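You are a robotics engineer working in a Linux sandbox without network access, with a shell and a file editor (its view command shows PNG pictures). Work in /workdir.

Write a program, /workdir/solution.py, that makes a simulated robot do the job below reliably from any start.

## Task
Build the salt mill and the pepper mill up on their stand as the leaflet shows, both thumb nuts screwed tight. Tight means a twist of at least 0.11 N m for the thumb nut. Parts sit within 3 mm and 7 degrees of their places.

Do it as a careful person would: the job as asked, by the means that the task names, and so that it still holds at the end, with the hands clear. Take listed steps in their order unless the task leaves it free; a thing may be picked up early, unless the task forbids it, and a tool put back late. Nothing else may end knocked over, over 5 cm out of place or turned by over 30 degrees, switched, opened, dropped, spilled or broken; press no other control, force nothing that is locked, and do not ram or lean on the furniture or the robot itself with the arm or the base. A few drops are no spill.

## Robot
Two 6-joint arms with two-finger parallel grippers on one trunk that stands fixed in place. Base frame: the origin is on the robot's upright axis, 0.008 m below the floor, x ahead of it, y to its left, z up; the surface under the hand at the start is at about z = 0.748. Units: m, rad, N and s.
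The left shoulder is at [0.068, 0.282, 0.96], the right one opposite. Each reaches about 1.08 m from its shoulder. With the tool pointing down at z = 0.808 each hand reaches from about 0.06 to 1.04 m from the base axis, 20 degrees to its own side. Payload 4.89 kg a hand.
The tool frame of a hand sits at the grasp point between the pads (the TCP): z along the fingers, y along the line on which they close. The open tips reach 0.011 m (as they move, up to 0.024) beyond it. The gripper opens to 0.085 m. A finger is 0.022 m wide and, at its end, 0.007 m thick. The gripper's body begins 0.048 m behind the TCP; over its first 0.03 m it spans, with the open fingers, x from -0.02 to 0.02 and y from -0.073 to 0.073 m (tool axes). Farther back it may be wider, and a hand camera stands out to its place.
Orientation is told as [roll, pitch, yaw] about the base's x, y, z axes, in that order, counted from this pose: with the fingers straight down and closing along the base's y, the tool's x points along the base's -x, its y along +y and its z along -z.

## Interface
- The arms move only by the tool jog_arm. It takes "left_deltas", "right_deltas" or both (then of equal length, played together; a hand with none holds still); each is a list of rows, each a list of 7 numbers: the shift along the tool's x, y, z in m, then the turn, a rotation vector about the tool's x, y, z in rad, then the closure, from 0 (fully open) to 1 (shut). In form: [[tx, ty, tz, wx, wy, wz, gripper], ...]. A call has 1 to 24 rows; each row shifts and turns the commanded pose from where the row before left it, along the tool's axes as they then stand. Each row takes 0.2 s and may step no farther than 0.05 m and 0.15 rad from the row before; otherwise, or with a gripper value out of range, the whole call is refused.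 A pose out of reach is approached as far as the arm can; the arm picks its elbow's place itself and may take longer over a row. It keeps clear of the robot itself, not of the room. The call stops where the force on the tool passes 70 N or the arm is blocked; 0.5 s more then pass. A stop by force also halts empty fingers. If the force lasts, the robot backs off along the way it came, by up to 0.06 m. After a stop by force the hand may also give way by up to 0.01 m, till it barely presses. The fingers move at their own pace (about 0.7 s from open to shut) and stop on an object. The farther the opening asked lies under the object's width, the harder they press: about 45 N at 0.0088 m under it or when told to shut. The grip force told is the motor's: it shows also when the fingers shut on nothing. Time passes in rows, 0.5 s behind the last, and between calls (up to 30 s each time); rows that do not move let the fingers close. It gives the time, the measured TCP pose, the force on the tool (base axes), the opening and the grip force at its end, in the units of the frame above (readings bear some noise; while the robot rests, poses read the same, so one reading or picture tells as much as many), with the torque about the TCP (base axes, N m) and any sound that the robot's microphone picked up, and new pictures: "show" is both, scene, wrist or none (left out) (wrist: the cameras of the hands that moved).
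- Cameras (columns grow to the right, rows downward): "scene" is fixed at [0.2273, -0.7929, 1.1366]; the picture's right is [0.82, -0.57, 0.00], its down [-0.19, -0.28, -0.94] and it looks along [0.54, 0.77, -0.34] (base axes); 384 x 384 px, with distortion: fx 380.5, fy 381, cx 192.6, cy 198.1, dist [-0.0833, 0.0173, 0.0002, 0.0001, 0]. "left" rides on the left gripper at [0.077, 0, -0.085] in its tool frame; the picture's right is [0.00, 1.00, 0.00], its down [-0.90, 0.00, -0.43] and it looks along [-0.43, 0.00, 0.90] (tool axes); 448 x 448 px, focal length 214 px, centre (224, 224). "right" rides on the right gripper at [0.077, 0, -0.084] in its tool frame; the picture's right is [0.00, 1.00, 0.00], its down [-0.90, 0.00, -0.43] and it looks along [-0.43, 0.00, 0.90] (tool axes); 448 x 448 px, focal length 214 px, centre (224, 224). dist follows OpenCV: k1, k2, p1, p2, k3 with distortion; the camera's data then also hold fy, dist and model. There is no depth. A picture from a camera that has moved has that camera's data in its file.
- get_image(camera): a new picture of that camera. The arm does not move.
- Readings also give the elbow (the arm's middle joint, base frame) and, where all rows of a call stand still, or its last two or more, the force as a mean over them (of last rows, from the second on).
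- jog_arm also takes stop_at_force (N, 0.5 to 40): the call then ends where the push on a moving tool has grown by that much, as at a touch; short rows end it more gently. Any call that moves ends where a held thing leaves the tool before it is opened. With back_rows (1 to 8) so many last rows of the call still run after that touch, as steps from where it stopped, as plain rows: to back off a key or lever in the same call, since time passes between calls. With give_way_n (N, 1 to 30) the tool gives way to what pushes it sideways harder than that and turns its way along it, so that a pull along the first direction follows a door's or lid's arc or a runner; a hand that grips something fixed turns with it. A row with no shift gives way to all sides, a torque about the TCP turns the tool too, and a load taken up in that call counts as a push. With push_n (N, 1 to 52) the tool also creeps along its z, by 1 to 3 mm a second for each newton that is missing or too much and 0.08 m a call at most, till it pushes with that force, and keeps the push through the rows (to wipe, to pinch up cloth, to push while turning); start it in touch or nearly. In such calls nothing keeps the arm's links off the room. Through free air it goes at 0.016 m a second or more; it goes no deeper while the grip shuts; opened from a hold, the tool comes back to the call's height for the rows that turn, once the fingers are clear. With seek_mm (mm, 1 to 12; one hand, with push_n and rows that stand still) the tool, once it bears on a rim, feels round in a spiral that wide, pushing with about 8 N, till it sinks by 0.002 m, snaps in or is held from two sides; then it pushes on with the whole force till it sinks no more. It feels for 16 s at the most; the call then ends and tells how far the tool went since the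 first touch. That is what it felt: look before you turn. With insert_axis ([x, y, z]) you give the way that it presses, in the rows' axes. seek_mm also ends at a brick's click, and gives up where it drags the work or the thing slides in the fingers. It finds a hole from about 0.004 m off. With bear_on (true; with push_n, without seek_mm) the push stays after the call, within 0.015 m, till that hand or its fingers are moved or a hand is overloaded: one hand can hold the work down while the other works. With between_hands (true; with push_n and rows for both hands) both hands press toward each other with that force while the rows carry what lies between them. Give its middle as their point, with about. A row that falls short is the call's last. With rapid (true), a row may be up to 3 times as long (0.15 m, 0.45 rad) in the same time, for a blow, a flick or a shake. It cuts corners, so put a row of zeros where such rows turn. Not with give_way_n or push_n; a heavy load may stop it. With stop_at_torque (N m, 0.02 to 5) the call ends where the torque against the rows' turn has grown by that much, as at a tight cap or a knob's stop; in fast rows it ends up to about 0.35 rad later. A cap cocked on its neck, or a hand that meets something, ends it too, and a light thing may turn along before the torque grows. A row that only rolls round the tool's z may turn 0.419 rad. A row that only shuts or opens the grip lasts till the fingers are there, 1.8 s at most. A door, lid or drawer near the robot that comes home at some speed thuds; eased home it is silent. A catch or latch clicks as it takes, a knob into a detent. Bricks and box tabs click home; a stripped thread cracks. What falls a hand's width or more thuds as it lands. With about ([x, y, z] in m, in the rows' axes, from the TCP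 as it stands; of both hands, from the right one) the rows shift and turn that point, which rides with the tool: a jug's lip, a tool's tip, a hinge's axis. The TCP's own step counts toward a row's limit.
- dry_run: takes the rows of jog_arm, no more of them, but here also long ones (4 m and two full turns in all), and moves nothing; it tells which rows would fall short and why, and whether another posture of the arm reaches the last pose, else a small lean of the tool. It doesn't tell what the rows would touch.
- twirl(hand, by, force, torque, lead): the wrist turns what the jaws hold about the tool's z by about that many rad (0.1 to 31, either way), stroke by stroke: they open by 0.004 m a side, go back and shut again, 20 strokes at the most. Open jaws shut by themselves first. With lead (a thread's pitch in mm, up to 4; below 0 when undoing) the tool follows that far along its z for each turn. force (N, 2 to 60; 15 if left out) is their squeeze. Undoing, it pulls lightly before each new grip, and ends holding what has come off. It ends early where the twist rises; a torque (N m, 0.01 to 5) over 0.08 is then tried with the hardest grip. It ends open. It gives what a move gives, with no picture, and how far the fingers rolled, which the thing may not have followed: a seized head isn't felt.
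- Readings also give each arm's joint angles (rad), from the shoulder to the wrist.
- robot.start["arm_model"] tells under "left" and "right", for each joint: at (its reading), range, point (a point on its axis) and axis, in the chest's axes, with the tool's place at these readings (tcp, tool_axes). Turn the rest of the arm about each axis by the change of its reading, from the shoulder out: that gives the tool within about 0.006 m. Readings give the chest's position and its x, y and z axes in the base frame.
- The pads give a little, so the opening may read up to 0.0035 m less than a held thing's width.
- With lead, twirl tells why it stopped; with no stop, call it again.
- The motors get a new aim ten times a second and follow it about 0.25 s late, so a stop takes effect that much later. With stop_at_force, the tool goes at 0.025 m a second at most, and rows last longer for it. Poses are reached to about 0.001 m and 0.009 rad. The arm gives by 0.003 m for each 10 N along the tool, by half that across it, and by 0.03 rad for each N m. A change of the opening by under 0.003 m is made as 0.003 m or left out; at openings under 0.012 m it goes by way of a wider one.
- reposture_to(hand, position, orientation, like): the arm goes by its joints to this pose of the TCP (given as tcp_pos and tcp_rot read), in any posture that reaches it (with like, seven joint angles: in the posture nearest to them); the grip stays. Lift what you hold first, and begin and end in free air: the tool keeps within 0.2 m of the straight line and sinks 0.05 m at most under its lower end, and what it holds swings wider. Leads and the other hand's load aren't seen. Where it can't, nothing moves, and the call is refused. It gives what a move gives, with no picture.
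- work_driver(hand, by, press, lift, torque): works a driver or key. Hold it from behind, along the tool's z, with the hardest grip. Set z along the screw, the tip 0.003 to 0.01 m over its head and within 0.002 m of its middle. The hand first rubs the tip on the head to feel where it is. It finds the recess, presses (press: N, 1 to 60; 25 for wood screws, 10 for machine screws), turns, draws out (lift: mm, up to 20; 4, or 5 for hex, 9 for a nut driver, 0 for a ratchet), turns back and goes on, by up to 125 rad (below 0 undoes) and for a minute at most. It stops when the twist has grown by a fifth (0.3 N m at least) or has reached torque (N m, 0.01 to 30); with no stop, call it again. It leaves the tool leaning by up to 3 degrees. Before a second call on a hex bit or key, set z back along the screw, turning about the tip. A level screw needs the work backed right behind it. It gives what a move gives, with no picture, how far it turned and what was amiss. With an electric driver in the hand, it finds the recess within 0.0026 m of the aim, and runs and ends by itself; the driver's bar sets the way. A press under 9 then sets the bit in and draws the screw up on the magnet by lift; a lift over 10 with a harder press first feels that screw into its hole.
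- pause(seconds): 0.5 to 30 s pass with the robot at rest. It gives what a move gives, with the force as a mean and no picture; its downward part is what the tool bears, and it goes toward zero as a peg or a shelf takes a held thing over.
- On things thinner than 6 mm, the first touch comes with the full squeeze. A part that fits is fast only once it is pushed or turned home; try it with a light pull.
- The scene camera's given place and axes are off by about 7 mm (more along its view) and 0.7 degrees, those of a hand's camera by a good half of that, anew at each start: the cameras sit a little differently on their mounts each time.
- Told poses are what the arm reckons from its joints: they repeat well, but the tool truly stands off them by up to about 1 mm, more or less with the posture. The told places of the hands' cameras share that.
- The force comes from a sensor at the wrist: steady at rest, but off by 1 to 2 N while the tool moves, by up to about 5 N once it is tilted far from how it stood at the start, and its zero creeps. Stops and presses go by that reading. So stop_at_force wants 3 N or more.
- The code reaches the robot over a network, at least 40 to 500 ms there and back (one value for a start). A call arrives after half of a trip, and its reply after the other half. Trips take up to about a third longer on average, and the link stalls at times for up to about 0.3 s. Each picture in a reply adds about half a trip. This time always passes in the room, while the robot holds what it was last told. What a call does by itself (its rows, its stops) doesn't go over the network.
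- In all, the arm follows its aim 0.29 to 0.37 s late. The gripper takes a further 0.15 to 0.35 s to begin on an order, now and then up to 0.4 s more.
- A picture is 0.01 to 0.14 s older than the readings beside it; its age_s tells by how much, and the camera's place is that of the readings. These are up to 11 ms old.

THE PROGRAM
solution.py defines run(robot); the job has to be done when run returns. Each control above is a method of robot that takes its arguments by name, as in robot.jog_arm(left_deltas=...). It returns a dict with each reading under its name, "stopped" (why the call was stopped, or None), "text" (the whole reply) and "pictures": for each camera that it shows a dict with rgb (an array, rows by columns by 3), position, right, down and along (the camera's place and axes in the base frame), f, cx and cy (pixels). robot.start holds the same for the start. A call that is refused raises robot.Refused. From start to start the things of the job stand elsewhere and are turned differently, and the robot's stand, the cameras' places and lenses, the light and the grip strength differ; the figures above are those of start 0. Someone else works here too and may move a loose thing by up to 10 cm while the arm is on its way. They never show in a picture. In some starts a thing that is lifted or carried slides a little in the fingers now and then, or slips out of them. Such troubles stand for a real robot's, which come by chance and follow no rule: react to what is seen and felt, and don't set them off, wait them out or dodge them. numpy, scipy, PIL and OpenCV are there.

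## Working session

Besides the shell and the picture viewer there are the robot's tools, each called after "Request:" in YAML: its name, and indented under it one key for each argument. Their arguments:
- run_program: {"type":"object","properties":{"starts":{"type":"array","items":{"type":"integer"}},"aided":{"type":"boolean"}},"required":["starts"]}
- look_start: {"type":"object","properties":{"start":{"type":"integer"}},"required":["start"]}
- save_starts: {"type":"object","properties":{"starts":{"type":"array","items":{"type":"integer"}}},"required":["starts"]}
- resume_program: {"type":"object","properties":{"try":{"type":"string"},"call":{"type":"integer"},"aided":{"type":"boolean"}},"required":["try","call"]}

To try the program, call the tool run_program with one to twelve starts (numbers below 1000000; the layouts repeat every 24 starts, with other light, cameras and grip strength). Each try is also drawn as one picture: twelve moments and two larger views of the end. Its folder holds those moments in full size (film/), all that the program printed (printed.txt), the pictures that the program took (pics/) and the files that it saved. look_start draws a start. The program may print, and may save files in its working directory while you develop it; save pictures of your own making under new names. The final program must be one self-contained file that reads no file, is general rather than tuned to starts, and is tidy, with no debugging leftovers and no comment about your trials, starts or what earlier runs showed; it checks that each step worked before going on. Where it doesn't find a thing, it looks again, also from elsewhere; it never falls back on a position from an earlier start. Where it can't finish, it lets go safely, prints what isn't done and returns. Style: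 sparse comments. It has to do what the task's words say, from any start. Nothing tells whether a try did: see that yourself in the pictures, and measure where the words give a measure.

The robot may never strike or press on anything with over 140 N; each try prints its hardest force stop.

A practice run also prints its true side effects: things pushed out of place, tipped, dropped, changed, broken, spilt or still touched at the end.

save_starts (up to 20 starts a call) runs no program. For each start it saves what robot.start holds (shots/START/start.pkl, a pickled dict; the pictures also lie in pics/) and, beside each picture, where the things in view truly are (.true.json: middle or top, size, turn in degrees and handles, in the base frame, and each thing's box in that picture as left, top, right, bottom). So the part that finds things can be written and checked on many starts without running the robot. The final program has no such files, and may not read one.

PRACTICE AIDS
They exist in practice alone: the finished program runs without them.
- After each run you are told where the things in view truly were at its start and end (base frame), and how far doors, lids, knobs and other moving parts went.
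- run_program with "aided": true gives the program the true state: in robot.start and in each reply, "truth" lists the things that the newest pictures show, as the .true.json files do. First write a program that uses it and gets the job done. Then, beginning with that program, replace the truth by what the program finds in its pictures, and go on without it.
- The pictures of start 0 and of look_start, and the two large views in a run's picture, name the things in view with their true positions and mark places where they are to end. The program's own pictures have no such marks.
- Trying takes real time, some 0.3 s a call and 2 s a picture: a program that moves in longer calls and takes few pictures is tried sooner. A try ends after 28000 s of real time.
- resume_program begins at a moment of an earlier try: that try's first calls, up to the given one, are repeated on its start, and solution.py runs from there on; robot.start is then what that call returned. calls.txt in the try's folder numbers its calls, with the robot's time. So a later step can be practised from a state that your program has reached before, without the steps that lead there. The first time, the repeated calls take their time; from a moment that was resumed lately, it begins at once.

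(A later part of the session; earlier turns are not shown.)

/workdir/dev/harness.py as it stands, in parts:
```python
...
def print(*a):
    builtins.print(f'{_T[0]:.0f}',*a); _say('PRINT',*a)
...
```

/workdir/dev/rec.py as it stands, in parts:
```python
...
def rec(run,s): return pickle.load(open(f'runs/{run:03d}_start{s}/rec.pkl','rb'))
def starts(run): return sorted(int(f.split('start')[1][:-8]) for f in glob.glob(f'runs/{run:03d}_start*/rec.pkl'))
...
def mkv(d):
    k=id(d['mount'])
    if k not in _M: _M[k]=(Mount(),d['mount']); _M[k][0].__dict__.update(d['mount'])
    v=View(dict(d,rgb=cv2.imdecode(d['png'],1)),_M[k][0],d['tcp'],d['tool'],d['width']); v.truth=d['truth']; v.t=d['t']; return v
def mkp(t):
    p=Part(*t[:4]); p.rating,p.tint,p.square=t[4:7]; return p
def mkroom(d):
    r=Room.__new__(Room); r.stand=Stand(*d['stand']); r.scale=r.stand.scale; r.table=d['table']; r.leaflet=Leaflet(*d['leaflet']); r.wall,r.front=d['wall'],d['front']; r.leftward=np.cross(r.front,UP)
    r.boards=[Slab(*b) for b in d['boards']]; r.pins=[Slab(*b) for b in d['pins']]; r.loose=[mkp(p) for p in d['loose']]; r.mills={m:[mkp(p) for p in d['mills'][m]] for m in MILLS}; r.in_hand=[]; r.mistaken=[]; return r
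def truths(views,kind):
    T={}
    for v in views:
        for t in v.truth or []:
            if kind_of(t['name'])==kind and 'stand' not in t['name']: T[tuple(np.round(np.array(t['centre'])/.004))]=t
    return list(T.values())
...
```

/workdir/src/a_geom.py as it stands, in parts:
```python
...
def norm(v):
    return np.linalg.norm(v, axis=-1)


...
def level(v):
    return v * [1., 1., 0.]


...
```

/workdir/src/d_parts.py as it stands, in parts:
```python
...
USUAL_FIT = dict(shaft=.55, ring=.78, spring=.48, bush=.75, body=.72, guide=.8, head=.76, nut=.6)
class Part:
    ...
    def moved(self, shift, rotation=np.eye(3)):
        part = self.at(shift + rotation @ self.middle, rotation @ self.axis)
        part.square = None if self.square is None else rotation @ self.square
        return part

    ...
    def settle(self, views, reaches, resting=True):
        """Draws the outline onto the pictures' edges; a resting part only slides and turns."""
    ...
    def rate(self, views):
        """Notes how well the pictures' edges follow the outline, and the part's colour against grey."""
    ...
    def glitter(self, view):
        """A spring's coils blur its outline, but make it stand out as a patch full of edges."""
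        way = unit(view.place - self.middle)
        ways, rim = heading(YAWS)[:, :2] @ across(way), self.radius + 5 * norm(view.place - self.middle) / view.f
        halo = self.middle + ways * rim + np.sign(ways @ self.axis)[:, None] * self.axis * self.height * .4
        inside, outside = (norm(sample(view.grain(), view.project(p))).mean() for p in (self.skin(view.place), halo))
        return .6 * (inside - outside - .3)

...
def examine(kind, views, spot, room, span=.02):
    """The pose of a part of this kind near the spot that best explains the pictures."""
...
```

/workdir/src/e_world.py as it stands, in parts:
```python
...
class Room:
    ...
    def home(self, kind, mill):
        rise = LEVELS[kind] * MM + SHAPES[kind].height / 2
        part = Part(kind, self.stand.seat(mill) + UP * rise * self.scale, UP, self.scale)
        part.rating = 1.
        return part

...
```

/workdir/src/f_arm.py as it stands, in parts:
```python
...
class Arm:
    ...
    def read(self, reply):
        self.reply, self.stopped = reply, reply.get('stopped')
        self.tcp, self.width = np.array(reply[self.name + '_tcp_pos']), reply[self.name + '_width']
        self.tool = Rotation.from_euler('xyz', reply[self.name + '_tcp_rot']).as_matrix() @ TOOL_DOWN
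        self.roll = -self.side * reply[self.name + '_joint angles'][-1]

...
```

```bash
cd /workdir && for s in 32 34 43; do echo "=== $s"; grep -n "FIT spring" runs/017_start$s/log.txt | head -1; awk '/FIT spring/{f=1} f' runs/017_start$s/log.txt | cut -c1-170 | head -42; done
```

```text
=== 32
51:302 FIT spring salt call 158
302 FIT spring salt call 158
309   examine 2 spring[516.2 -41.7 761.2] tilt0 r1.39 b0.22 | coil  err[ 0.2  0.3 -0.8] tilt0
309   pick right lean 0.45 tilt 0.45 merit 1.4 held [ 3.5 -0.  18.1]
321   gripped w 0.6
324   hold spring[684.2  22.  953.2] tilt0 r1.39 b0.22 | coil  err[ 0.2 -0.  -0.8] tilt0 slide0.0 st0.88
338     touch 12.8 [ 0.1 -0.2  4.8]
344     touch 13.3 [ 1.5 -0.6  5.3]
349     touch 12.3 [-0.6  1.5  4.3]
356     touch 12.5 [0.8 1.5 4.5]
361     touch 12.7 [-0.8 -0.7  4.7]
367     touch 13.2 [ 1.5 -1.7  5.2]
372     touch 13.9 [-1.2  2.1  5.9]
378     touch 13.4 [ 1.8 -0.2  5.4]
382     touch 12.4 [-1.8  0.2  4.4]
386     touch 13.3 [ 0.  -1.7  5.3]
391     touch 12.6 [0.4 1.9 4.6]
395     touch 13.4 [1.7 1.9 5.4]
400     touch 12.8 [-1.6 -1.6  4.8]
406 PRINT salt spring: the spring did not go on
406   put_down
413     touch 4.1 [-162.9  -24.3  -40.9]
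436   stand [687.6 -33.3 772.1] 272.8442569292888
436 FIT spring salt call 240
445   examine 2 spring[768.4  91.  761.2] tilt0 r1.54 b0.24 | coil  err[-0.6 -0.  -0.8] tilt0
445   pick right lean 0.45 tilt 0.45 merit 0.98 held [ 5.1  0.  21.3]
460   gripped w -0.1
464   hold spring[685.   21.3 952.4] tilt0 r1.54 b0.24 | coil  err[-0.   0.3 -0.6] tilt0 slide0.0 st0.89
474     touch 106.4 [  0.1   0.8 114.4]
480     touch 106.5 [  1.1   0.6 114.5]
485     touch 106.4 [ -1.7   0.3 114.4]
491     touch 106.6 [ -0.3   0.6 114.6]
501     touch 9.6 [ 0.8 -0.6  1.6]
501   seated [ 0.8 -0.6  1.6] [0.4, -0.2, 1.5]
516   on_mill None
516 PRINT salt spring: the spring is not on the mill
516 FIT spring salt call 286
528   cand spring 3 [((643, -78), 0.06), ((639, 2), -0.04), ((757, -89), -0.04), ((754, -28), -0.18)]
587   cand spring 16 [((951, -234), -0.01), ((627, -351), -0.08), ((644, -101), -0.12), ((633, 34), -0.14)]
647   cand spring 31 [((633, 35), -0.13), ((643, -79), -0.17), ((636, 11), -0.24), ((756, 340), -0.44)]
647 PRINT salt spring: a spring was not found
647 FIT spring salt call 354
661   cand spring 3 [((643, -78), 0.16), ((744, -114), 0.12), ((642, 2), 0.1), ((641, 26), -0.11)]
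=== 34
43:265 FIT spring salt call 143
265 FIT spring salt call 143
275   examine 2 spring[812.   11.5 748.1] tilt0 r1.29 b0.32 | coil  err[-0.   0.5  0.1] tilt0
275   pick right lean 0.45 tilt 0.45 merit 1.38 held [ 3.5  0.  18.1]
286   gripped w -0.3
289   hold spring[675.9  20.2 939.2] tilt0 r1.29 b0.32 | coil  err[-0.1 -0.8  0.2] tilt0 slide0.0 st0.84
300     touch 12.6 [0.2 0.2 4.6]
304     touch 13.3 [ 0.8 -1.1  5.3]
308     touch 12.6 [-0.9  0.9  4.6]
311     touch 12.9 [0.4 0.9 4.9]
315     touch 12.3 [-0.8  0.2  4.3]
320     touch 13.2 [ 1.  -1.5  5.2]
325     touch 14.7 [-0.9  1.4  6.7]
333     touch 13.0 [ 1.  -0.6  5. ]
337     touch 13.3 [-1.6  0.8  5.3]
340     touch 12.9 [-0.3 -1.1  4.9]
344     touch 14.0 [-0.   1.5  6. ]
349     touch 13.7 [1.6 1.3 5.7]
354     touch 12.6 [-2.  -0.9  4.6]
359 PRINT salt spring: the spring did not go on
359   put_down
368     touch 4.1 [-206.5   86.   -41. ]
387   stand [689.7 -33.9 759. ] 284.2646511992747
387 FIT spring salt call 221
396   examine 2 spring[801.3  51.  742.4] tilt90 r0.54 b0.54 | coil  err[ 21.3 255.   -5.6] tilt0
401   examine 3 spring[802.6  52.7 742.4] tilt90 r0.45 b0.49 | coil  err[ 22.6 256.7  -5.6] tilt0
410   examine 4 spring[806.2  42.6 742.4] tilt90 r0.44 b0.36 | coil  err[ 26.2 246.6  -5.6] tilt0
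420   cand spring 3 [((801, 49), 0.7), ((712, 75), -0.08), ((766, -93), -0.09), ((726, 44), -0.22)]
426   examine 2 spring[797.8  52.4 742.4] tilt90 r0.38 b0.50 | coil  err[ 17.8 256.4  -5.6] tilt0
431   examine 3 spring[802.9  51.  742.4] tilt90 r0.35 b0.59 | coil  err[ 22.9 255.   -5.6] tilt0
434   examine 4 spring[797.2  46.7 742.4] tilt90 r0.41 b0.45 | coil  err[ 17.2 250.7  -5.6] tilt0
480   cand spring 13 [((801, 49), 0.71), ((661, -110), -0.0), ((655, -87), -0.04), ((624, 21), -0.15)]
488   examine 2 spring[797.2  46.6 742.4] tilt90 r0.70 b0.53 | coil  err[ 17.2 250.6  -5.6] tilt0
496   examine 3 spring[799.9  49.1 742.4] tilt90 r0.44 b0.69 | coil  err[ 19.9 253.1  -5.6] tilt0
499   examine 4 spring[795.6  48.6 748.1] tilt0 r0.43 b0.41 | coil  err[ 15.6 252.6   0.1] tilt0
574   cand spring 32 [((801, 49), 0.72), ((661, -110), -0.01), ((655, -87), -0.05), ((636, -8), -0.14)]
586   examine 2 spring[805.9  46.7 742.4] tilt90 r0.42 b0.54 | coil  err[ 25.9 250.7  -5.6] tilt0
590   examine 3 spring[798.2  47.3 742.4] tilt90 r0.55 b0.54 | coil  err[ 18.2 251.3  -5.6] tilt0
598   examine 4 spring[797.5  47.  742.4] tilt90 r0.42 b0.51 | coil  err[ 17.5 251.   -5.6] tilt0
598 PRINT salt spring: a spring was not found
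598 FIT spring salt call 324
608   cand spring 3 [((800, 48), 0.59), ((653, -88), 0.12), ((635, -8), -0.07), ((729, 67), -0.17)]
617   examine 2 spring[806.1  42.7 742.4] tilt90 r0.69 b0.40 | coil  err[ 26.1 246.7  -5.6] tilt0
=== 43
43:293 FIT spring salt call 142
293 FIT spring salt call 142
299   examine 2 spring[ 899.2 -237.5  743.5] tilt90 r0.79 b-0.03 | coil  err[ 2.2 -0.5  0.5] tilt90
305   examine 3 spring[ 898.1 -236.9  743.5] tilt90 r0.65 b-0.04 | coil  err[1.1 0.1 0.5] tilt90
315   examine 4 spring[ 897.5 -237.4  743.5] tilt90 r0.67 b-0.03 | coil  err[ 0.5 -0.4  0.5] tilt90
315   pick right lean -1.7 tilt 0.13 merit 0.97 held [-0.2  0.  22.5]
322 PRINT salt spring: the spring is not where it was seen
322 FIT spring salt call 153
332   examine 2 spring[672.3 216.4 762. ] tilt0 r1.19 b0.19 | coil  err[ 0.3 -0.6 -0. ] tilt0
332   pick right lean 0.45 tilt 0.45 merit 1.4 held [ 3.5 -0.  18.1]
343   gripped w 0.1
348   hold spring[772.1  -3.8 941.7] tilt0 r1.19 b0.19 | coil  err[ 0.1  0.2 -0.3] tilt0 slide0.0 st0.92
360     touch 13.2 [0.2 0.5 5.2]
365     touch 13.5 [ 1.2 -0.   5.5]
371     touch 12.3 [-1.3  0.4  4.3]
377     touch 12.7 [0.3 1.4 4.7]
381     touch 13.4 [ 0.9 -0.4  5.4]
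386     touch 9.3 [2.9 0.5 1.3]
386   seated [2.9 0.5 1.3] [-0.2, 1.4, 1.1]
402   on_mill None
402 PRINT salt spring: the spring is not on the mill
402 FIT spring salt call 196
412   cand spring 3 [((717, -99), 0.04), ((725, 9), -0.05), ((812, 84), -0.16), ((842, 4), -0.19)]
486   cand spring 17 [((940, -309), 0.56), ((721, -17), -0.08), ((824, 31), -0.09), ((643, -184), -0.14)]
500   examine 2 spring[ 940.1 -310.3  743.5] tilt90 r0.78 b-0.03 | coil  err[ 0.1 -0.3  0.5] tilt90
508   examine 3 spring[ 940.  -309.9  743.5] tilt90 r0.71 b-0.01 | coil  err[-0.   0.1  0.5] tilt90
512   examine 4 spring[ 940.  -309.8  743.5] tilt90 r0.69 b-0.00 | coil  err[-0.   0.2  0.5] tilt90
512   pick right lean 1.7 tilt 0.13 merit 0.93 held [ 0.2 -0.  22.5]
526   gripped w -0.8
526   put_down
539     touch 4.1 [-240.8  -27.   -34.9]
542 FIT spring salt call 257
548   examine 2 spring[529.2 -19.7 743.5] tilt90 r0.83 b0.13 | coil  err[0.2 0.3 0.5] tilt90
552   examine 3 spring[528.9 -19.6 743.5] tilt90 r0.87 b0.23 | coil  err[-0.1  0.4  0.5] tilt90
552   pick right lean -0.8 tilt 0.77 merit -0.68 held [ 3.5  0.  25.4]
565   gripped w -0.2
565   put_down
575     touch 4.9 [-244.2  -15.7  -40.2]
578 FIT spring salt call 274
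585   examine 2 spring[528.2 -19.5 749.2] tilt0 r1.40 b0.36 | coil  err[ 0.2 -0.5  0.2] tilt0
585   pick right lean 0.45 tilt 0.45 merit 1.4 held [ 3.5  0.  18.1]
600   gripped w 0.1
603   hold spring[772.6  -4.1 941.1] tilt0 r1.40 b0.36 | coil  err[ 0.6 -0.1  0.1] tilt0 slide-0.0 st0.92
```

```bash
cd /workdir && head -40 runs/017_start37/log.txt | cut -c1-200; cat runs/017_start37/printed.txt | head -20
```

```text
96   cand shaft 25 [((674, 525), 1.09), ((784, 17), 0.96), ((644, 411), 0.53), ((716, 10), 0.4), ((694, 204), -0.11)]
96   cand ring 25 [((719, 34), 0.98), ((591, 503), 0.94), ((694, 171), 0.43), ((691, 208), 0.43), ((691, 245), 0.27)]
96   cand bush 25 [((781, 369), 1.05), ((474, 174), 0.97), ((724, 35), 0.28), ((555, -46), 0.2), ((645, -144), 0.15)]
96   cand body 25 [((614, 605), 1.09), ((873, -136), 0.88), ((512, 253), 0.38), ((719, 34), 0.31), ((591, 503), 0.27)]
96   cand guide 25 [((442, 524), 1.06), ((751, -65), 1.03), ((721, 36), 0.38), ((592, 505), 0.33), ((602, 172), 0.19)]
96   cand head 25 [((512, 253), 1.08), ((793, 138), 1.02), ((591, 503), 0.55), ((718, 34), 0.49), ((614, 606), 0.39)]
96   cand nut 25 [((647, -23), 1.2), ((701, 423), 1.07), ((600, 259), 0.45), ((758, 571), 0.41), ((555, -43), 0.39)]
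96   cand spring 25 [((557, -46), 1.14), ((756, 572), 0.88), ((647, -25), 0.72), ((700, 426), 0.65), ((600, 289), 0.02)]
96 survey [647.3 225.2 769.8] 274.8 1.064 2 16 [195.6  56.  -21.5] 0.2
96 FIT shaft salt call 61
125   examine 2 shaft[674.8 525.1 831.2] tilt0 r1.04 b0.42 | white err[-0.2 -0.9  0.2] tilt0
125   pick left lean 0 tilt 0.0 merit 2.24 held [ 0.   0.  59.4]
142   gripped w -0.6
144   hold shaft[643.2 277.1 872.5] tilt0 r1.04 b0.42 | white err[-0.8 -7.9 24.5] tilt6 slide0.0 st0.93
147   STOP 79 stopped in row 2 (left hand): the force on the tool passed its limit at 70 N (the readings are from after the stop); the commanded pose is now the measured one
147 PRINT salt shaft: stopped in row 2 (left hand): the force on the tool passed its limit at 70 N (the readings are from after the stop); the commanded pose is now the measured one
147   put_down
151     touch 9.0 [-124.  -368.     1.9]
154 FIT shaft salt call 83
160   examine 2 shaft[ 545.4 -183.8  819.1] tilt0 r0.99 b0.70 | white err[-0.6 -0.8  0.1] tilt0
165   examine 3 shaft[ 545.6 -183.7  819.1] tilt0 r1.04 b0.62 | white err[-0.4 -0.7  0.1] tilt0
165   pick left lean 0 tilt 0.0 merit 2.26 held [ 0.   0.  59.4]
176   gripped w -0.3
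179   hold shaft[644.3 278.  869.8] tilt0 r1.04 b0.62 | white err[-0.7  0.  -0.2] tilt0 slide-0.0 st0.88
185     touch 3.9 [0.  0.8 6.4]
190     touch 4.2 [0.3 0.9 6.7]
195     touch 4.5 [0.3 0.5 7. ]
199     touch 4.4 [0.6 0.6 6.9]
203     touch 4.8 [0.8 0.4 7.3]
208     touch 4.8 [0.6 0.5 7.3]
212     touch 5.1 [0.7 0.2 7.6]
217     touch 4.7 [0.5 0.6 7.2]
224     touch 5.0 [0.1 0.3 7.5]
231     touch 5.6 [-0.7 -0.3  8.1]
238     touch 4.8 [ 0.4 -0.1  7.3]
243     touch 4.8 [0.4 0.2 7.3]
250     touch 4.4 [0.6 0.5 6.9]
257     touch 3.9 [0.5 0.6 6.4]
262     touch 4.1 [-0.  -0.   6.6]
284     touch 4.1 [ 0.6 -0.   6.6]
147 salt shaft: stopped in row 2 (left hand): the force on the tool passed its limit at 70 N (the readings are from after the stop); the commanded pose is now the measured one
641 pepper body: the body slipped out of the fingers
1222 Both mills are built and their nuts are tight.
```

```bash
cd /workdir && for s in 25 27 32 34 35 37 39 40 42 43 45; do echo "=== $s $(grep survey runs/017_start$s/log.txt | cut -c1-60)"; awk '/FIT ring/{f=1} /FIT bush/{f=0} f' runs/017_start$s/log.txt | grep -E "pick|seated|after|on_mill|touch" | cut -c1-130 | head -16; done 2>&1 | head -150
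```

```text
=== 25 95 survey [607.5  16.7 762.9] 267.7 1.046 2 16 [203.4 -47.6 
185   pick left lean 0.62 tilt 0.62 merit 0.58 held [ 6.6  0.  21.8]
212     touch 8.2 [ 0.4 -0.1  0.2]
212   seated [ 0.4 -0.1  0.2] [-1.2, -2.0, 0.9]
216   after ring[609.5  68.3 770.5] tilt0 r0.91 b0.83 | white err[-0.5  0.3 -0.5] tilt0
223   pick left lean 0.62 tilt 0.62 merit 0.66 held [ 6.6 -0.  21.8]
251     touch 8.2 [0.5 0.2 0.2]
251   seated [0.5 0.2 0.2] [1.1, 2.1, 0.0]
255   after ring[605.4 -34.9 770.5] tilt0 r0.34 b-0.07 | grey  err[-0.6  0.1 -0.5] tilt0
267   pick right lean -0.8 tilt 0.77 merit -1.37 held [ 3.  -0.  25.8]
296     touch 4.7 [-157.8   31.9  -37.6]
306   pick right lean 0.45 tilt 0.45 merit 1.31 held [ 4.3 -0.  19.7]
342     touch 8.6 [0.8 0.8 0.6]
342   seated [0.8 0.8 0.6] [-1.2, -0.3, 1.0]
346   after spring[609.5  68.3 791. ] tilt0 r0.48 b0.45 | coil  err[-0.5 -0.7 -1. ] tilt180
356   pick left lean 0.45 tilt 0.45 merit 1.25 held [ 4.3 -0.  19.7]
393     touch 8.3 [-1.4  0.5  0.3]
=== 27 90 survey [758.8 -19.8 760.3] 278.5 1.067 2 16 [182.   35.6 
199   pick right lean 0.62 tilt 0.62 merit 0.7 held [ 6.5 -0.  21.6]
225     touch 8.1 [-0.6 -0.4  0.1]
225   seated [-0.6 -0.4  0.1] [1.1, -0.4, 1.7]
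229   after ring[751.   32.4 768.1] tilt0 r0.66 b1.03 | white err[0.  0.4 0.1] tilt0
235   pick right lean 0.62 tilt 0.62 merit 0.7 held [ 6.5 -0.  21.6]
264     touch 8.2 [0.4 0.2 0.2]
264   seated [0.4 0.2 0.2] [1.9, 0.3, 0.4]
268   after ring[766.5 -71.9 768.1] tilt0 r0.73 b-0.16 | grey  err[-0.5  0.1  0.1] tilt0
276   pick right lean 0.45 tilt 0.45 merit 1.27 held [ 4.2  0.  19.6]
300     touch 8.4 [-0.7  0.2  0.4]
300   seated [-0.7  0.2  0.4] [1.5, 0.2, 0.3]
304   after spring[751.   32.4 789. ] tilt0 r0.47 b0.29 | coil  err[ 1.  -0.6 -1. ] tilt0
310   pick right lean 0.45 tilt 0.45 merit 1.24 held [ 4.2 -0.  19.6]
334     touch 100.9 [  0.3   0.  108.9]
337     touch 100.9 [  1.   -0.1 108.9]
348     touch 8.4 [-0.8 -0.3  0.4]
=== 32 90 survey [687.8 -33.3 772.1] 272.8 1.12 2 16 [170.2  15.3 -
193   pick right lean 0.62 tilt 0.62 merit 0.77 held [ 6.4  0.  21.2]
233   pick right lean 0.62 tilt 0.62 merit 0.8 held [ 6.4  0.  21.2]
258     touch 8.3 [ 1.1 -0.6  0.3]
258   seated [ 1.1 -0.6  0.3] [-0.2, 0.1, 1.6]
262   after ring[685.1  21.9 780.3] tilt0 r0.83 b0.93 | white err[-1.9 -0.1 -0.7] tilt0
269   pick right lean 0.62 tilt 0.62 merit 0.8 held [ 6.4  0.  21.2]
298     touch 8.0 [-0.1 -0.8  0. ]
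298   seated [-0.1 -0.8  0. ] [0.3, 0.0, 0.6]
302   after ring[690.5 -88.6 780.3] tilt0 r0.65 b-0.09 | grey  err[-0.5  0.4 -0.7] tilt0
309   pick right lean 0.45 tilt 0.45 merit 1.4 held [ 3.5 -0.  18.1]
338     touch 12.8 [ 0.1 -0.2  4.8]
344     touch 13.3 [ 1.5 -0.6  5.3]
349     touch 12.3 [-0.6  1.5  4.3]
356     touch 12.5 [0.8 1.5 4.5]
361     touch 12.7 [-0.8 -0.7  4.7]
367     touch 13.2 [ 1.5 -1.7  5.2]
=== 34 81 survey [690.2 -33.6 759. ] 284.3 1.123 2 16 [152.5 -57.  
189   pick right lean 0.62 tilt 0.62 merit 0.78 held [ 6.4 -0.  21.2]
217     touch 9.9 [ 0.5 -0.3  1.9]
217   seated [ 0.5 -0.3  1.9] [-2.6, 0.2, -1.4]
221   after ring[676.5  20.2 767.2] tilt0 r0.77 b0.61 | white err[-0.5  0.2  0.2] tilt0
231   pick right lean 0.62 tilt 0.62 merit 0.8 held [ 6.4  0.  21.2]
261     touch 8.2 [-0.6 -0.5  0.2]
261   seated [-0.6 -0.5  0.2] [0.4, -0.5, 2.3]
265   after ring[703.8 -87.3 767.2] tilt0 r0.53 b-0.04 | grey  err[ 0.8 -0.3  0.2] tilt0
275   pick right lean 0.45 tilt 0.45 merit 1.38 held [ 3.5  0.  18.1]
300     touch 12.6 [0.2 0.2 4.6]
304     touch 13.3 [ 0.8 -1.1  5.3]
308     touch 12.6 [-0.9  0.9  4.6]
311     touch 12.9 [0.4 0.9 4.9]
315     touch 12.3 [-0.8  0.2  4.3]
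320     touch 13.2 [ 1.  -1.5  5.2]
325     touch 14.7 [-0.9  1.4  6.7]
=== 35 93 survey [705.  -56.1 763.3] 251.7 1.085 2 16 [206.1  -9.5 
204   pick right lean 0.62 tilt 0.62 merit 0.73 held [ 6.5  0.  21.5]
231     touch 7.8 [ 0.3  0.2 -0.1]
231   seated [ 0.3  0.2 -0.1] [0.8, -0.9, 2.0]
234   after ring[721.8  -5.2 771.2] tilt0 r0.86 b0.60 | white err[-0.2 -0.2 -0.8] tilt0
241   pick right lean 0.62 tilt 0.62 merit 0.74 held [ 6.5  0.  21.5]
265     touch 7.9 [ 0.5  0.1 -0. ]
265   seated [ 0.5  0.1 -0. ] [-0.6, 0.0, 0.3]
268   after ring[ 688.1 -107.   771.2] tilt0 r0.67 b-0.18 | grey  err[-0.9  0.  -0.8] tilt0
281   pick right lean 0.45 tilt 0.45 merit 1.35 held [ 3.7  0.  18.4]
307     touch 8.6 [ 0.4 -0.4  0.6]
307   seated [ 0.4 -0.4  0.6] [-0.5, 0.0, 0.3]
320   on_mill None
=== 37 96 survey [647.3 225.2 769.8] 274.8 1.064 2 16 [195.6  56.  
332   pick left lean 0.62 tilt 0.62 merit 0.69 held [ 6.5  0.  21.7]
354     touch 8.2 [-0.6 -0.5  0.2]
354   seated [-0.6 -0.5  0.2] [1.5, -0.2, 0.2]
357   after ring[642.9 277.5 777.6] tilt0 r0.84 b0.85 | white err[-0.1 -0.5 -0.4] tilt0
364   pick left lean 0.62 tilt 0.62 merit 0.69 held [ 6.5  0.  21.7]
390     touch 8.1 [-0.4  0.1  0.1]
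390   seated [-0.4  0.1  0.1] [1.1, -0.2, -0.7]
393   after ring[651.8 172.8 777.6] tilt0 r0.61 b-0.08 | grey  err[-0.2 -0.2 -0.4] tilt0
399   pick left lean 0.45 tilt 0.45 merit 1.33 held [ 4.3 -0.  19.6]
422     touch 8.3 [1.2 0.5 0.3]
422   seated [1.2 0.5 0.3] [0.8, -0.5, 0.3]
426   after spring[642.9 277.5 798.4] tilt0 r0.23 b0.46 | coil  err[-1.1 -0.5 -0.6] tilt0
433   pick left lean 0.45 tilt 0.45 merit 1.32 held [ 4.3 -0.  19.6]
462     touch 8.4 [ 0.5 -0.2  0.4]
462   seated [ 0.5 -0.2  0.4] [1.1, -0.4, 0.4]
465   after spring[651.8 172.8 798.4] tilt0 r0.50 b0.10 | coil  err[-0.2 -0.2 -0.6] tilt0
=== 39 114 survey [672.3 102.3 749.5] 213.5 1.0 2 16 [152.3  -1.1 -
193   pick left lean 0.62 tilt 0.62 merit 0.55 held [ 6.7  0.  22.2]
221     touch 8.2 [0.7 0.2 0.2]
221   seated [0.7 0.2 0.2] [-0.5, -0.7, -2.1]
225   after ring[713.5 129.5 756.8] tilt0 r0.80 b0.65 | white err[-0.5 -0.5 -0.2] tilt0
231   pick left lean 0.62 tilt 0.62 merit 0.56 held [ 6.7  0.  22.2]
257     touch 7.8 [ 0.1  0.2 -0.2]
257   seated [ 0.1  0.2 -0.2] [0.2, 0.5, -2.4]
260   after ring[631.1  75.  756.8] tilt0 r0.59 b-0.24 | grey  err[ 0.1 -0.  -0.2] tilt0
267   pick left lean 0.45 tilt 0.45 merit 1.24 held [ 4.5  0.  20.1]
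290     touch 8.6 [-0.3  0.3  0.6]
290   seated [-0.3  0.3  0.6] [-1.0, -1.6, 1.4]
303   on_mill None
=== 40 100 survey [729.8  -5.3 765.4] 74.2 0.978 2 16 [170.4 -51.3 
244   pick right lean 0.62 tilt 0.62 merit 0.52 held [ 6.7  0.  22.3]
278     touch 15.7 [ 0.7 -0.8  7.7]
283     touch 14.5 [ 1.1 -0.9  6.5]
292     touch 16.5 [-2.2  1.   8.6]
299     touch 10.6 [0.5 0.7 2.6]
299   seated [0.5 0.7 2.6] [-0.1, -2.3, 1.1]
303   after ring[716.6 -51.8 772.6] tilt0 r0.83 b0.37 | white err[-0.4  0.2 -0.4] tilt0
316   pick right lean 0.62 tilt 0.62 merit 0.38 held [ 6.7 -0.  22.3]
346     touch 9.5 [-0.5 -0.2  1.6]
346   seated [-0.5 -0.2  1.6] [-0.6, -2.6, 0.2]
350   after ring[742.9  41.1 772.6] tilt0 r0.61 b-0.24 | grey  err[ 0.9  0.1 -0.4] tilt0
358   pick right lean 0.45 tilt 0.45 merit 1.2 held [ 4.6  0.  20.3]
387     touch 8.5 [-0.4  0.6  0.5]
387   seated [-0.4  0.6  0.5] [-0.3, -1.3, 1.5]
392   after spring[716.6 -51.8 791.8] tilt0 r0.33 b0.14 | coil  err[ 0.6 -0.8 -1.2] tilt0
407   pick right lean 0.7 tilt 0.87 merit -1.24 held [-4.3  0.  25.7]
=== 42 132 survey [696.  -70.4 765. ] 194.0 1.035 2 15 [190.2  21.8
220   pick right lean 0.62 tilt 0.62 merit 0.63 held [ 6.6  0.  21.9]
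245     touch 10.4 [-0.1 -0.2  2.4]
245   seated [-0.1 -0.2  2.4] [-0.5, 0.1, -0.3]
248   after ring[745.6 -58.  772.6] tilt0 r0.83 b0.85 | white err[ 0.6  0.  -0.4] tilt0
259   pick right lean 0.62 tilt 0.62 merit 0.64 held [ 6.6  0.  21.9]
285     touch 16.1 [0.4 0.1 8.1]
292     touch 8.2 [-1.1  0.6  0.2]
292   seated [-1.1  0.6  0.2] [-0.4, -0.1, 1.5]
295   after ring[646.5 -82.8 772.6] tilt0 r0.57 b-0.21 | grey  err[ 0.5 -0.8 -0.4] tilt0
442   pick left lean -1.7 tilt 0.13 merit 0.65 held [-2.   0.  21.3]
455   pick left lean 0.45 tilt 0.45 merit 1.29 held [ 4.4 -0.  19.8]
482     touch 7.8 [-0.6  0.2 -0.2]
482   seated [-0.6  0.2 -0.2] [-0.4, -0.8, 0.2]
495   on_mill None
=== 43 109 survey [768.3 -59.4 760.1] 265.6 1.121 2 16 [185.1  20.9
227   pick right lean 0.62 tilt 0.62 merit 0.8 held [ 6.4  0.  21.2]
252     touch 8.1 [ 0.1 -0.3  0.1]
252   seated [ 0.1 -0.3  0.1] [0.2, 1.6, 2.0]
256   after ring[772.6  -4.2 768.2] tilt0 r0.85 b0.64 | white err[ 0.6 -0.2  0.2] tilt0
263   pick right lean 0.62 tilt 0.62 merit 0.77 held [ 6.4  0.  21.2]
289     touch 9.6 [ 0.3 -0.2  1.6]
```

```bash
cd /workdir && head -14 runs/017_start34/log.txt | cut -c1-200; grep -n "nut\[" runs/017_start34/log.txt | cut -c1-160| head; grep -E "PRINT|seated|after" runs/017_start34/log.txt | tail -22 | cut -c1-140; echo; head -22 runs/017_start42/log.txt | cut -c1-200;  awk '/FIT spring/{f=1} f' runs/017_start42/log.txt | cut -c1-170 | head -22; sed -n 40,48p runs/017_start37/log.txt | cut -c1-200
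```

```text
81   cand shaft 24 [((781, 206), 0.91), ((706, -288), 0.82), ((816, 114), 0.57), ((551, -105), 0.12), ((714, 99), -0.5)]
81   cand ring 24 [((616, -275), 1.06), ((647, 250), 0.95), ((744, -35), 0.24), ((724, 20), 0.22), ((714, 57), 0.14)]
81   cand bush 24 [((637, 345), 1.01), ((570, 23), 0.99), ((816, 11), 0.38), ((617, -276), 0.3), ((780, -200), 0.13)]
81   cand body 24 [((501, -243), 1.03), ((698, 437), 0.96), ((616, -274), 0.31), ((648, 249), 0.29), ((772, 143), 0.28)]
81   cand guide 24 [((505, -23), 0.99), ((879, 296), 0.97), ((641, 248), 0.61), ((617, -275), 0.36), ((652, -98), 0.24)]
81   cand head 24 [((572, -360), 0.86), ((560, 348), 0.77), ((616, -275), 0.59), ((647, 250), 0.47), ((501, -243), 0.41)]
81   cand nut 24 [((550, -105), 1.24), ((781, -203), 0.82), ((804, 51), 0.8), ((627, 20), 0.45), ((266, -113), 0.11)]
81   cand spring 24 [((812, 12), 0.94), ((782, -204), 0.92), ((551, -108), 0.88), ((802, 50), 0.72), ((633, -14), 0.4)]
81 survey [690.2 -33.6 759. ] 284.3 1.123 2 16 [152.5 -57.  -22.7] 0.21
81 FIT shaft salt call 56
111   examine 2 shaft[780.9 205.3 823.8] tilt0 r1.13 b0.75 | white err[ 0.9  0.3 -0.2] tilt0
111   pick left lean 0 tilt 0.0 merit 1.96 held [ 0.   0.  63.8]
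134   gripped w -0.1
136   hold shaft[676.2  20.2 861.8] tilt0 r1.13 b0.75 | white err[1.2 1.2 0.8] tilt0 slide0.0 st0.89
973 PRINT salt spring: a spring was not found
1173 PRINT salt spring: a spring was not found
1361 PRINT salt spring: the spring is not where it was seen
1462 PRINT salt spring: the spring did not go on
1549   seated [2.9 0.8 2.1] [-1.3, -1.9, 0.5]
1553   after spring[676.2  19.9 789.2] tilt0 r0.46 b0.23 | coil  err[ 0.2  0.9 -0.8] tilt0
1683 PRINT pepper spring: the spring is not where it was seen
1896 PRINT pepper spring: a spring was not found
2108 PRINT pepper spring: the spring is not where it was seen
2240 PRINT pepper spring: the fingers closed to 24 mm, which is not the width of the spring
2445 PRINT pepper spring: a spring was not found
2670 PRINT pepper spring: a spring was not found
2874 PRINT pepper spring: the spring is not where it was seen
2997 PRINT pepper spring: the spring is not where it was seen
3022 PRINT pepper spring: the spring is not where it was seen
3223 PRINT pepper spring: a spring was not found
3423 PRINT pepper spring: a spring was not found
3464 PRINT pepper spring: the spring is not where it was seen
3687 PRINT pepper spring: a spring was not found
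3870 PRINT pepper spring: a spring was not found
3870 PRINT Stopped: the spring of the pepper mill could not be fitted
3878 PRINT Not done: pepper spring, salt bush, pepper bush, salt body, pepper body, salt guide, pepper guide, salt head, pepper head, salt n

91   cand shaft 25 [((815, -255), 0.84), ((746, 219), 0.77), ((882, -93), 0.62), ((813, -152), 0.41), ((709, -6), 0.39)]
91   cand ring 25 [((725, -279), 1.02), ((665, 203), 0.89), ((729, -23), 0.23), ((764, -11), 0.18), ((631, -129), 0.18)]
91   cand bush 25 [((498, -286), 1.01), ((504, -71), 0.91), ((778, 69), 0.26), ((729, -280), 0.25), ((626, -349), 0.12)]
91   cand body 25 [((829, 275), 0.98), ((932, -343), 0.83), ((603, -373), 0.31), ((682, 195), 0.28), ((520, 309), 0.27)]
91   cand guide 25 [((669, -200), 0.99), ((669, -200), 0.99), ((717, 384), 0.96), ((658, 202), 0.52), ((730, -274), 0.33)]
91   cand head 25 [((602, -373), 1.01), ((520, 309), 0.78), ((725, -279), 0.57), ((664, 203), 0.47), ((829, 274), 0.36)]
91   cand nut 25 [((608, 55), 1.17), ((872, -152), 1.06), ((777, 73), 0.71), ((624, -38), 0.41), ((717, -20), 0.35)]
91   cand spring 25 [((778, 71), 0.87), ((609, 55), 0.78), ((876, -152), 0.62), ((790, 262), 0.37), ((718, -21), -0.07)]
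121   examine 2 spring[791.  262.2 749.7] tilt90 r0.53 b-0.04 | coil  err[ 1.   0.2 -0.3] tilt90
124   examine 3 spring[790.9 262.2 751. ] tilt110 r0.65 b0.00 | coil  err[0.9 0.2 1. ] tilt90
132   examine 4 spring[791.1 261.7 749.7] tilt90 r0.49 b-0.01 | coil  err[ 1.1 -0.3 -0.3] tilt90
132 survey [696.  -70.4 765. ] 194.0 1.035 2 15 [190.2  21.8 -20.9] 0.21
132 FIT shaft salt call 68
137   examine 2 shaft[746.5 219.1 824.7] tilt0 r0.90 b0.66 | white err[ 0.5  0.1 -0.3] tilt0
137   pick left lean 0 tilt 0.0 merit 2.24 held [ 0.  -0.  58.4]
150   gripped w -0.0
153   hold shaft[745.5 -57.7 860.8] tilt0 r0.90 b0.66 | white err[ 0.5  0.3 -0.2] tilt0 slide-0.0 st0.88
159     touch 8.3 [ 0.5 -0.8  0.3]
159   seated [ 0.5 -0.8  0.3] [-0.1, -0.7, 0.3]
162   after shaft[745.6 -58.  831.5] tilt0 r0.67 b0.78 | white err[ 0.6  1.  -0.5] tilt0
162 FIT shaft pepper call 86
169   examine 2 shaft[ 816.8 -255.7  824.7] tilt0 r1.08 b-0.24 | grey  err[ 0.8  0.3 -0.3] tilt0
295 FIT spring salt call 160
306   cand spring 3 [((646, -38), 0.03), ((616, -133), -0.02), ((720, -20), -0.12), ((771, -3), -0.34)]
341   cand spring 14 [((625, -43), -0.02), ((718, -16), -0.09), ((646, -38), -0.12), ((763, -5), -0.27)]
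421   cand spring 33 [((789, 261), 0.64), ((646, -38), -0.11), ((624, -140), -0.14), ((794, -85), -0.17)]
432   examine 2 spring[791.7 261.4 755.4] tilt124 r0.72 b-0.09 | coil  err[ 1.7 -0.6  5.4] tilt90
436   examine 3 spring[791.2 261.9 749.7] tilt90 r0.67 b-0.05 | coil  err[ 1.2 -0.1 -0.3] tilt90
442   examine 4 spring[791.2 262.  749.7] tilt90 r0.66 b-0.05 | coil  err[ 1.2 -0.  -0.3] tilt90
442   pick left lean -1.7 tilt 0.13 merit 0.65 held [-2.   0.  21.3]
448 PRINT salt spring: the spring is not where it was seen
448 FIT spring salt call 239
455   examine 2 spring[778.6  72.6 755. ] tilt0 r1.15 b0.24 | coil  err[ 0.6 -0.4 -0. ] tilt0
455   pick left lean 0.45 tilt 0.45 merit 1.29 held [ 4.4 -0.  19.8]
469   gripped w -0.6
472   hold spring[745.2 -58.  932.6] tilt0 r1.15 b0.24 | coil  err[ 0.2  0.  -0.4] tilt1 slide-0.0 st0.79
482     touch 7.8 [-0.6  0.2 -0.2]
482   seated [-0.6  0.2 -0.2] [-0.4, -0.8, 0.2]
495   on_mill None
495 PRINT salt spring: the spring is not on the mill
495 FIT spring salt call 267
505   cand spring 3 [((625, -43), -0.07), ((720, -19), -0.1), ((764, -52), -0.18), ((798, -111), -0.22)]
552   cand spring 15 [((625, -43), -0.01), ((720, -17), -0.2), ((749, -8), -0.35), ((748, 219), -0.4)]
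622   cand spring 33 [((626, -43), -0.01), ((528, 281), -0.12), ((720, -18), -0.16), ((749, -8), -0.35)]
284     touch 4.1 [ 0.6 -0.   6.6]
287   hold shaft[643.8 277.2 868.1] tilt0 r1.04 b0.62 | white err[-0.2 -0.8  0.1] tilt1 slide-0.0 st0.89
294     touch 8.3 [ 0.7 -0.3  0.3]
294   seated [ 0.7 -0.3  0.3] [-0.1, 0.2, 0.6]
294   seated [ 0.7 -0.3  0.3] [-0.1, 0.2, 0.6]
297   after shaft[642.9 277.5 838.2] tilt0 r0.84 b0.62 | white err[-1.1 -0.5 -0.8] tilt0
297 FIT shaft pepper call 189
303   examine 2 shaft[785.   17.3 831.2] tilt0 r0.94 b-0.47 | grey  err[-1.  -0.7  0.2] tilt0
303   pick left lean 0 tilt 0.0 merit 2.24 held [-0.   0.  59.4]
```

```bash
cd /workdir && export OMP_NUM_THREADS=1 && cat > dev/x1.py <<'E'
exec(open('dev/rec.py').read())
for run in map(int,sys.argv[1:]):
  for s in starts(run):
    R=[r for r in rec(run,s) if r[0]=='examine' and r[1] in('nut','spring')]
    n=0
    for i,r in enumerate(R):
        if i+1<len(R) and len(R[i+1][2])>len(r[2]): continue
        V=[mkv(d) for d in r[2]]; room=mkroom(r[4]); spot=r[3]
        room.loose=[p for p in room.loose if norm(level(p.middle-spot))>.015]
        T=[(k,t) for k in('nut','spring') for t in truths(V,k) if norm(level(np.array(t['centre'])-spot))<.02]
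        a,b=(examine(k,V,spot,room) for k in('spring','nut'))
        print(run,s,len(V),(T[0][0],T[0][1]['tilt']) if T else None,f'spring {a.rating:.2f} fit{a.fit:.2f} up{a.upright:d}  nut {b.rating:.2f} fit{b.fit:.2f}  d{a.rating-b.rating:.2f}',flush=True)
        n+=1
        if n>=6: break
E
(timeout 550 python3 dev/x1.py 16 > /tmp/x16.txt 2>&1 &) ; timeout 550 python3 dev/x1.py 17 > /tmp/x17.txt 2>&1; cat /tmp/x16.txt /tmp/x17.txt | awk '{print}' | sort -k4,5 | cut -c1-90 | awk '{k=$4 $5; c[k]++; if (c[k]<=60) print}' | sed 's/spring /s /; s/nut /n /' | awk '{printf "%s | ", $0; if (NR%2==0) print ""}'
```

```text
16 0 3 ('nut', 0) s 0.47 fit0.25 up0  n 1.12 fit0.69  d-0.65 | 16 0 3 ('nut', 0) s 0.53 fit0.30 up0  n 1.12 fit0.67  d-0.59 | 
16 19 3 ('nut', 0) s 0.34 fit0.23 up0  n 1.09 fit0.65  d-0.75 | 16 2 3 ('nut', 0) s 0.35 fit0.27 up0  n 0.96 fit0.58  d-0.60 | 
16 2 3 ('nut', 0) s 0.42 fit0.25 up0  n 0.95 fit0.66  d-0.52 | 16 2 3 ('nut', 0) s 0.61 fit0.41 up0  n 0.98 fit0.59  d-0.37 | 
16 2 3 ('nut', 0) s 0.62 fit0.31 up0  n 0.91 fit0.63  d-0.29 | 17 25 3 ('nut', 0) s 0.42 fit0.30 up0  n 1.05 fit0.63  d-0.63 | 
17 27 3 ('nut', 0) s 0.57 fit0.32 up0  n 1.11 fit0.70  d-0.53 | 17 37 3 ('nut', 0) s 0.34 fit0.21 up0  n 1.14 fit0.68  d-0.80 | 
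17 37 3 ('nut', 0) s 0.35 fit0.28 up0  n 1.00 fit0.66  d-0.65 | 17 40 3 ('nut', 0) s 0.39 fit0.25 up0  n 1.09 fit0.65  d-0.70 | 
17 40 3 ('nut', 0) s 0.47 fit0.25 up0  n 1.09 fit0.71  d-0.62 | 17 40 3 ('nut', 0) s 0.50 fit0.31 up0  n 1.04 fit0.69  d-0.54 | 
16 10 4 ('nut', 131) s 0.35 fit0.20 up0  n 1.18 fit0.54  d-0.84 | 17 34 4 ('nut', 131) s 0.37 fit0.23 up1  n 1.11 fit0.63  d-0.74 | 
17 34 4 ('nut', 131) s 0.41 fit0.26 up0  n 1.18 fit0.63  d-0.77 | 17 34 4 ('nut', 131) s 0.42 fit0.24 up0  n 1.26 fit0.65  d-0.84 | 
17 34 4 ('nut', 131) s 0.43 fit0.24 up1  n 1.15 fit0.56  d-0.72 | 17 34 4 ('nut', 131) s 0.44 fit0.24 up0  n 1.10 fit0.57  d-0.66 | 
17 27 4 ('nut', 88) s 0.08 fit0.16 up1  n 0.64 fit0.52  d-0.56 | 17 27 4 ('nut', 88) s 0.19 fit0.14 up1  n 0.80 fit0.41  d-0.62 | 
16 0 2 ('spring', 0) s 1.38 fit0.61 up1  n 0.19 fit0.18  d1.19 | 16 0 3 ('spring', 0) s 1.35 fit0.60 up1  n -0.07 fit0.18  d1.42 | 
16 1 2 ('spring', 0) s 1.24 fit0.55 up1  n 0.18 fit0.15  d1.06 | 16 16 2 ('spring', 0) s 1.07 fit0.45 up1  n 0.15 fit0.17  d0.92 | 
16 2 2 ('spring', 0) s 1.34 fit0.61 up1  n 0.06 fit0.18  d1.28 | 16 2 2 ('spring', 0) s 1.41 fit0.64 up1  n 0.01 fit0.18  d1.40 | 
16 21 2 ('spring', 0) s 0.98 fit0.50 up1  n 0.12 fit0.21  d0.86 | 17 25 2 ('spring', 0) s 1.50 fit0.67 up1  n 0.20 fit0.22  d1.30 | 
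17 27 2 ('spring', 0) s 1.37 fit0.61 up1  n -0.12 fit0.12  d1.49 | 17 27 2 ('spring', 0) s 1.44 fit0.63 up1  n -0.24 fit0.19  d1.68 | 
17 32 2 ('spring', 0) s 1.39 fit0.61 up1  n -0.23 fit0.12  d1.62 | 17 32 2 ('spring', 0) s 1.54 fit0.70 up1  n 0.09 fit0.17  d1.45 | 
17 34 2 ('spring', 0) s 1.29 fit0.60 up1  n 0.07 fit0.24  d1.22 | 17 35 3 ('spring', 0) s 1.42 fit0.63 up1  n 0.04 fit0.10  d1.38 | 
17 37 2 ('spring', 0) s 1.41 fit0.61 up1  n 0.12 fit0.13  d1.29 | 17 37 2 ('spring', 0) s 1.48 fit0.65 up1  n 0.21 fit0.20  d1.27 | 
17 39 2 ('spring', 0) s 1.21 fit0.53 up1  n 0.22 fit0.18  d0.99 | 17 40 2 ('spring', 0) s 1.17 fit0.53 up1  n 0.18 fit0.16  d0.98 | 
17 40 2 ('spring', 0) s 1.24 fit0.53 up1  n 0.09 fit0.16  d1.14 | 17 42 2 ('spring', 0) s 1.15 fit0.54 up1  n 0.10 fit0.22  d1.05 | 
17 43 2 ('spring', 0) s 1.19 fit0.52 up1  n 0.17 fit0.19  d1.02 | 17 43 2 ('spring', 0) s 1.32 fit0.59 up1  n 0.04 fit0.18  d1.29 | 
17 43 2 ('spring', 0) s 1.40 fit0.63 up1  n 0.11 fit0.15  d1.29 | 17 45 2 ('spring', 0) s 1.19 fit0.55 up1  n 0.02 fit0.18  d1.17 | 
17 25 2 ('spring', 180) s 1.37 fit0.60 up1  n 0.16 fit0.18  d1.21 | 16 16 4 ('spring', 90) s 0.75 fit0.39 up0  n -0.40 fit0.07  d1.14 | 
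17 25 3 ('spring', 90) s 0.87 fit0.38 up0  n -0.37 fit0.09  d1.24 | 17 40 3 ('spring', 90) s 0.93 fit0.48 up0  n 0.29 fit0.12  d0.64 | 
17 42 4 ('spring', 90) s 0.49 fit0.27 up0  n -0.45 fit0.17  d0.93 | 17 42 4 ('spring', 90) s 0.55 fit0.29 up0  n -0.80 fit0.10  d1.35 | 
17 42 4 ('spring', 90) s 0.59 fit0.32 up0  n -0.38 fit0.16  d0.98 | 17 42 4 ('spring', 90) s 0.66 fit0.35 up0  n -0.76 fit0.14  d1.41 | 
17 42 4 ('spring', 90) s 0.73 fit0.37 up0  n -0.62 fit0.12  d1.35 | 17 43 3 ('spring', 90) s 0.87 fit0.38 up0  n -0.18 fit0.07  d1.05 | 
17 43 4 ('spring', 90) s 0.67 fit0.33 up0  n -0.48 fit0.18  d1.15 | 17 43 4 ('spring', 90) s 0.69 fit0.29 up0  n -0.27 fit0.10  d0.96 | 
16 0 3 None s 0.39 fit0.29 up0  n 1.14 fit0.70  d-0.76 | 16 0 3 None s 0.48 fit0.29 up0  n 1.12 fit0.68  d-0.64 | 
16 1 4 None s -0.02 fit0.36 up0  n 0.17 fit0.12  d-0.20 | 16 1 4 None s -0.10 fit0.35 up0  n 0.04 fit0.14  d-0.14 | 
16 1 4 None s -0.11 fit0.30 up0  n 0.29 fit0.37  d-0.41 | 16 1 4 None s -0.16 fit0.27 up0  n 0.08 fit0.19  d-0.23 | 
16 1 4 None s -0.23 fit0.25 up0  n 0.05 fit0.15  d-0.28 | 16 10 3 None s -0.35 fit0.15 up0  n -0.09 fit0.18  d-0.26 | 
16 10 4 None s -0.06 fit0.31 up0  n 0.20 fit0.31  d-0.26 | 16 10 4 None s -0.12 fit0.35 up0  n -0.13 fit0.13  d0.01 | 
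16 10 4 None s -0.27 fit0.22 up0  n 0.06 fit0.07  d-0.33 | 16 10 4 None s 0.11 fit0.39 up0  n 0.25 fit0.22  d-0.14 | 
16 15 4 None s -0.04 fit0.34 up0  n 0.02 fit0.21  d-0.06 | 16 15 4 None s -0.06 fit0.33 up0  n 0.01 fit0.21  d-0.07 | 
16 15 4 None s -0.10 fit0.32 up0  n -0.06 fit0.14  d-0.04 | 16 15 4 None s -0.12 fit0.31 up0  n -0.08 fit0.13  d-0.04 | 
16 15 4 None s -0.17 fit0.28 up0  n -0.14 fit0.15  d-0.03 | 16 15 4 None s -0.17 fit0.28 up0  n 0.08 fit0.31  d-0.26 | 
16 19 4 None s -0.02 fit0.36 up0  n 0.16 fit0.34  d-0.18 | 16 19 4 None s -0.05 fit0.35 up0  n 0.21 fit0.33  d-0.26 | 
16 19 4 None s -0.14 fit0.29 up0  n -0.02 fit0.11  d-0.12 | 16 19 4 None s -0.14 fit0.29 up0  n 0.17 fit0.30  d-0.31 | 
16 19 4 None s -0.14 fit0.30 up0  n -0.10 fit0.13  d-0.04 | 16 8 4 None s -0.01 fit0.36 up0  n 0.02 fit0.13  d-0.02 | 
16 8 4 None s -0.03 fit0.35 up0  n 0.33 fit0.36  d-0.36 | 16 8 4 None s -0.04 fit0.34 up0  n 0.38 fit0.40  d-0.42 | 
16 8 4 None s -0.06 fit0.33 up0  n 0.43 fit0.43  d-0.49 | 16 8 4 None s -0.16 fit0.29 up0  n -0.01 fit0.15  d-0.15 | 
16 8 4 None s -0.17 fit0.28 up0  n -0.02 fit0.15  d-0.16 | 17 25 3 None s 0.37 fit0.20 up1  n 1.00 fit0.65  d-0.63 | 
17 27 3 None s 0.43 fit0.25 up0  n 1.08 fit0.69  d-0.65 | 
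```

```bash
cd /workdir && export OMP_NUM_THREADS=1 && cat > dev/x2.py <<'E'
exec(open('dev/rec.py').read())
import collections
D=collections.defaultdict(list)
for run in (16,17):
  for s in starts(run):
    for r in rec(run,s):
        if r[0]=='hold' and r[2]:
            v=mkv(r[2][-1]); p=mkp(r[1]).moved(v.tcp,v.tool).rate([v]); D[p.kind].append((round(p.fit/USUAL_FIT[p.kind],2),s))
        if r[0]=='on_mill':
            V=[mkv(d) for d in r[2]]; room=mkroom(r[4]); h=room.home(r[1],r[3]).settle(V,(3,2)).rate(V)
            print(run,s,r[1],round(h.fit/USUAL_FIT[r[1]],2),round(h.rating,2),h.tint,[round(h.glitter(v),2) for v in V])
for k in D: print(k,[(float(a),b) for a,b in sorted(D[k])[:6]],np.median([a for a,_ in D[k]]))
E
python3 dev/x2.py
```

```text
17 32 spring 0.47 0.26 [0.24 0.06 0.05] [np.float32(-0.13), np.float32(-0.2), np.float32(-0.29)]
17 35 spring 0.36 0.12 [0.17 0.07 0.03] [np.float32(-0.19), np.float32(-0.19), np.float32(-0.34)]
17 39 spring 0.11 -0.09 [0.26 0.05 0.03] [np.float32(-0.18), np.float32(-0.28), np.float32(-0.14)]
17 42 spring 0.17 -0.05 [0.25 0.03 0.02] [np.float32(-0.23), np.float32(-0.25), np.float32(-0.18)]
17 43 spring 0.41 0.24 [0.21 0.05 0.03] [np.float32(-0.11), np.float32(-0.16), np.float32(-0.24)]
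17 45 spring 0.29 0.12 [0.25 0.08 0.04] [np.float32(-0.07), np.float32(-0.29), np.float32(-0.16)]
shaft [(0.06, 37), (0.37, 11), (0.42, 40), (0.51, 35), (0.52, 25), (0.56, 34)] 0.92
ring [(0.29, 45), (0.57, 32), (0.62, 2), (0.66, 25), (0.68, 8), (0.71, 0)] 0.855
spring [(0.55, 43), (0.61, 43), (0.66, 27), (0.72, 25), (0.73, 42), (0.73, 43)] 0.9450000000000001
bush [(0.72, 27), (0.73, 27), (0.88, 2), (0.92, 40), (0.93, 25), (0.93, 40)] 0.935
body [(0.29, 37), (0.46, 37), (0.59, 40), (0.81, 0), (0.83, 0), (0.83, 40)] 0.88
guide [(0.03, 25), (0.74, 0), (0.81, 2), (0.83, 25), (0.89, 0), (0.89, 37)] 0.895
head [(0.69, 40), (0.8, 2), (0.85, 37), (0.88, 0), (0.88, 25), (0.9, 27)] 0.925
nut [(0.91, 40), (1.01, 25), (1.04, 2), (1.07, 27), (1.08, 37), (1.15, 2)] 1.16
```

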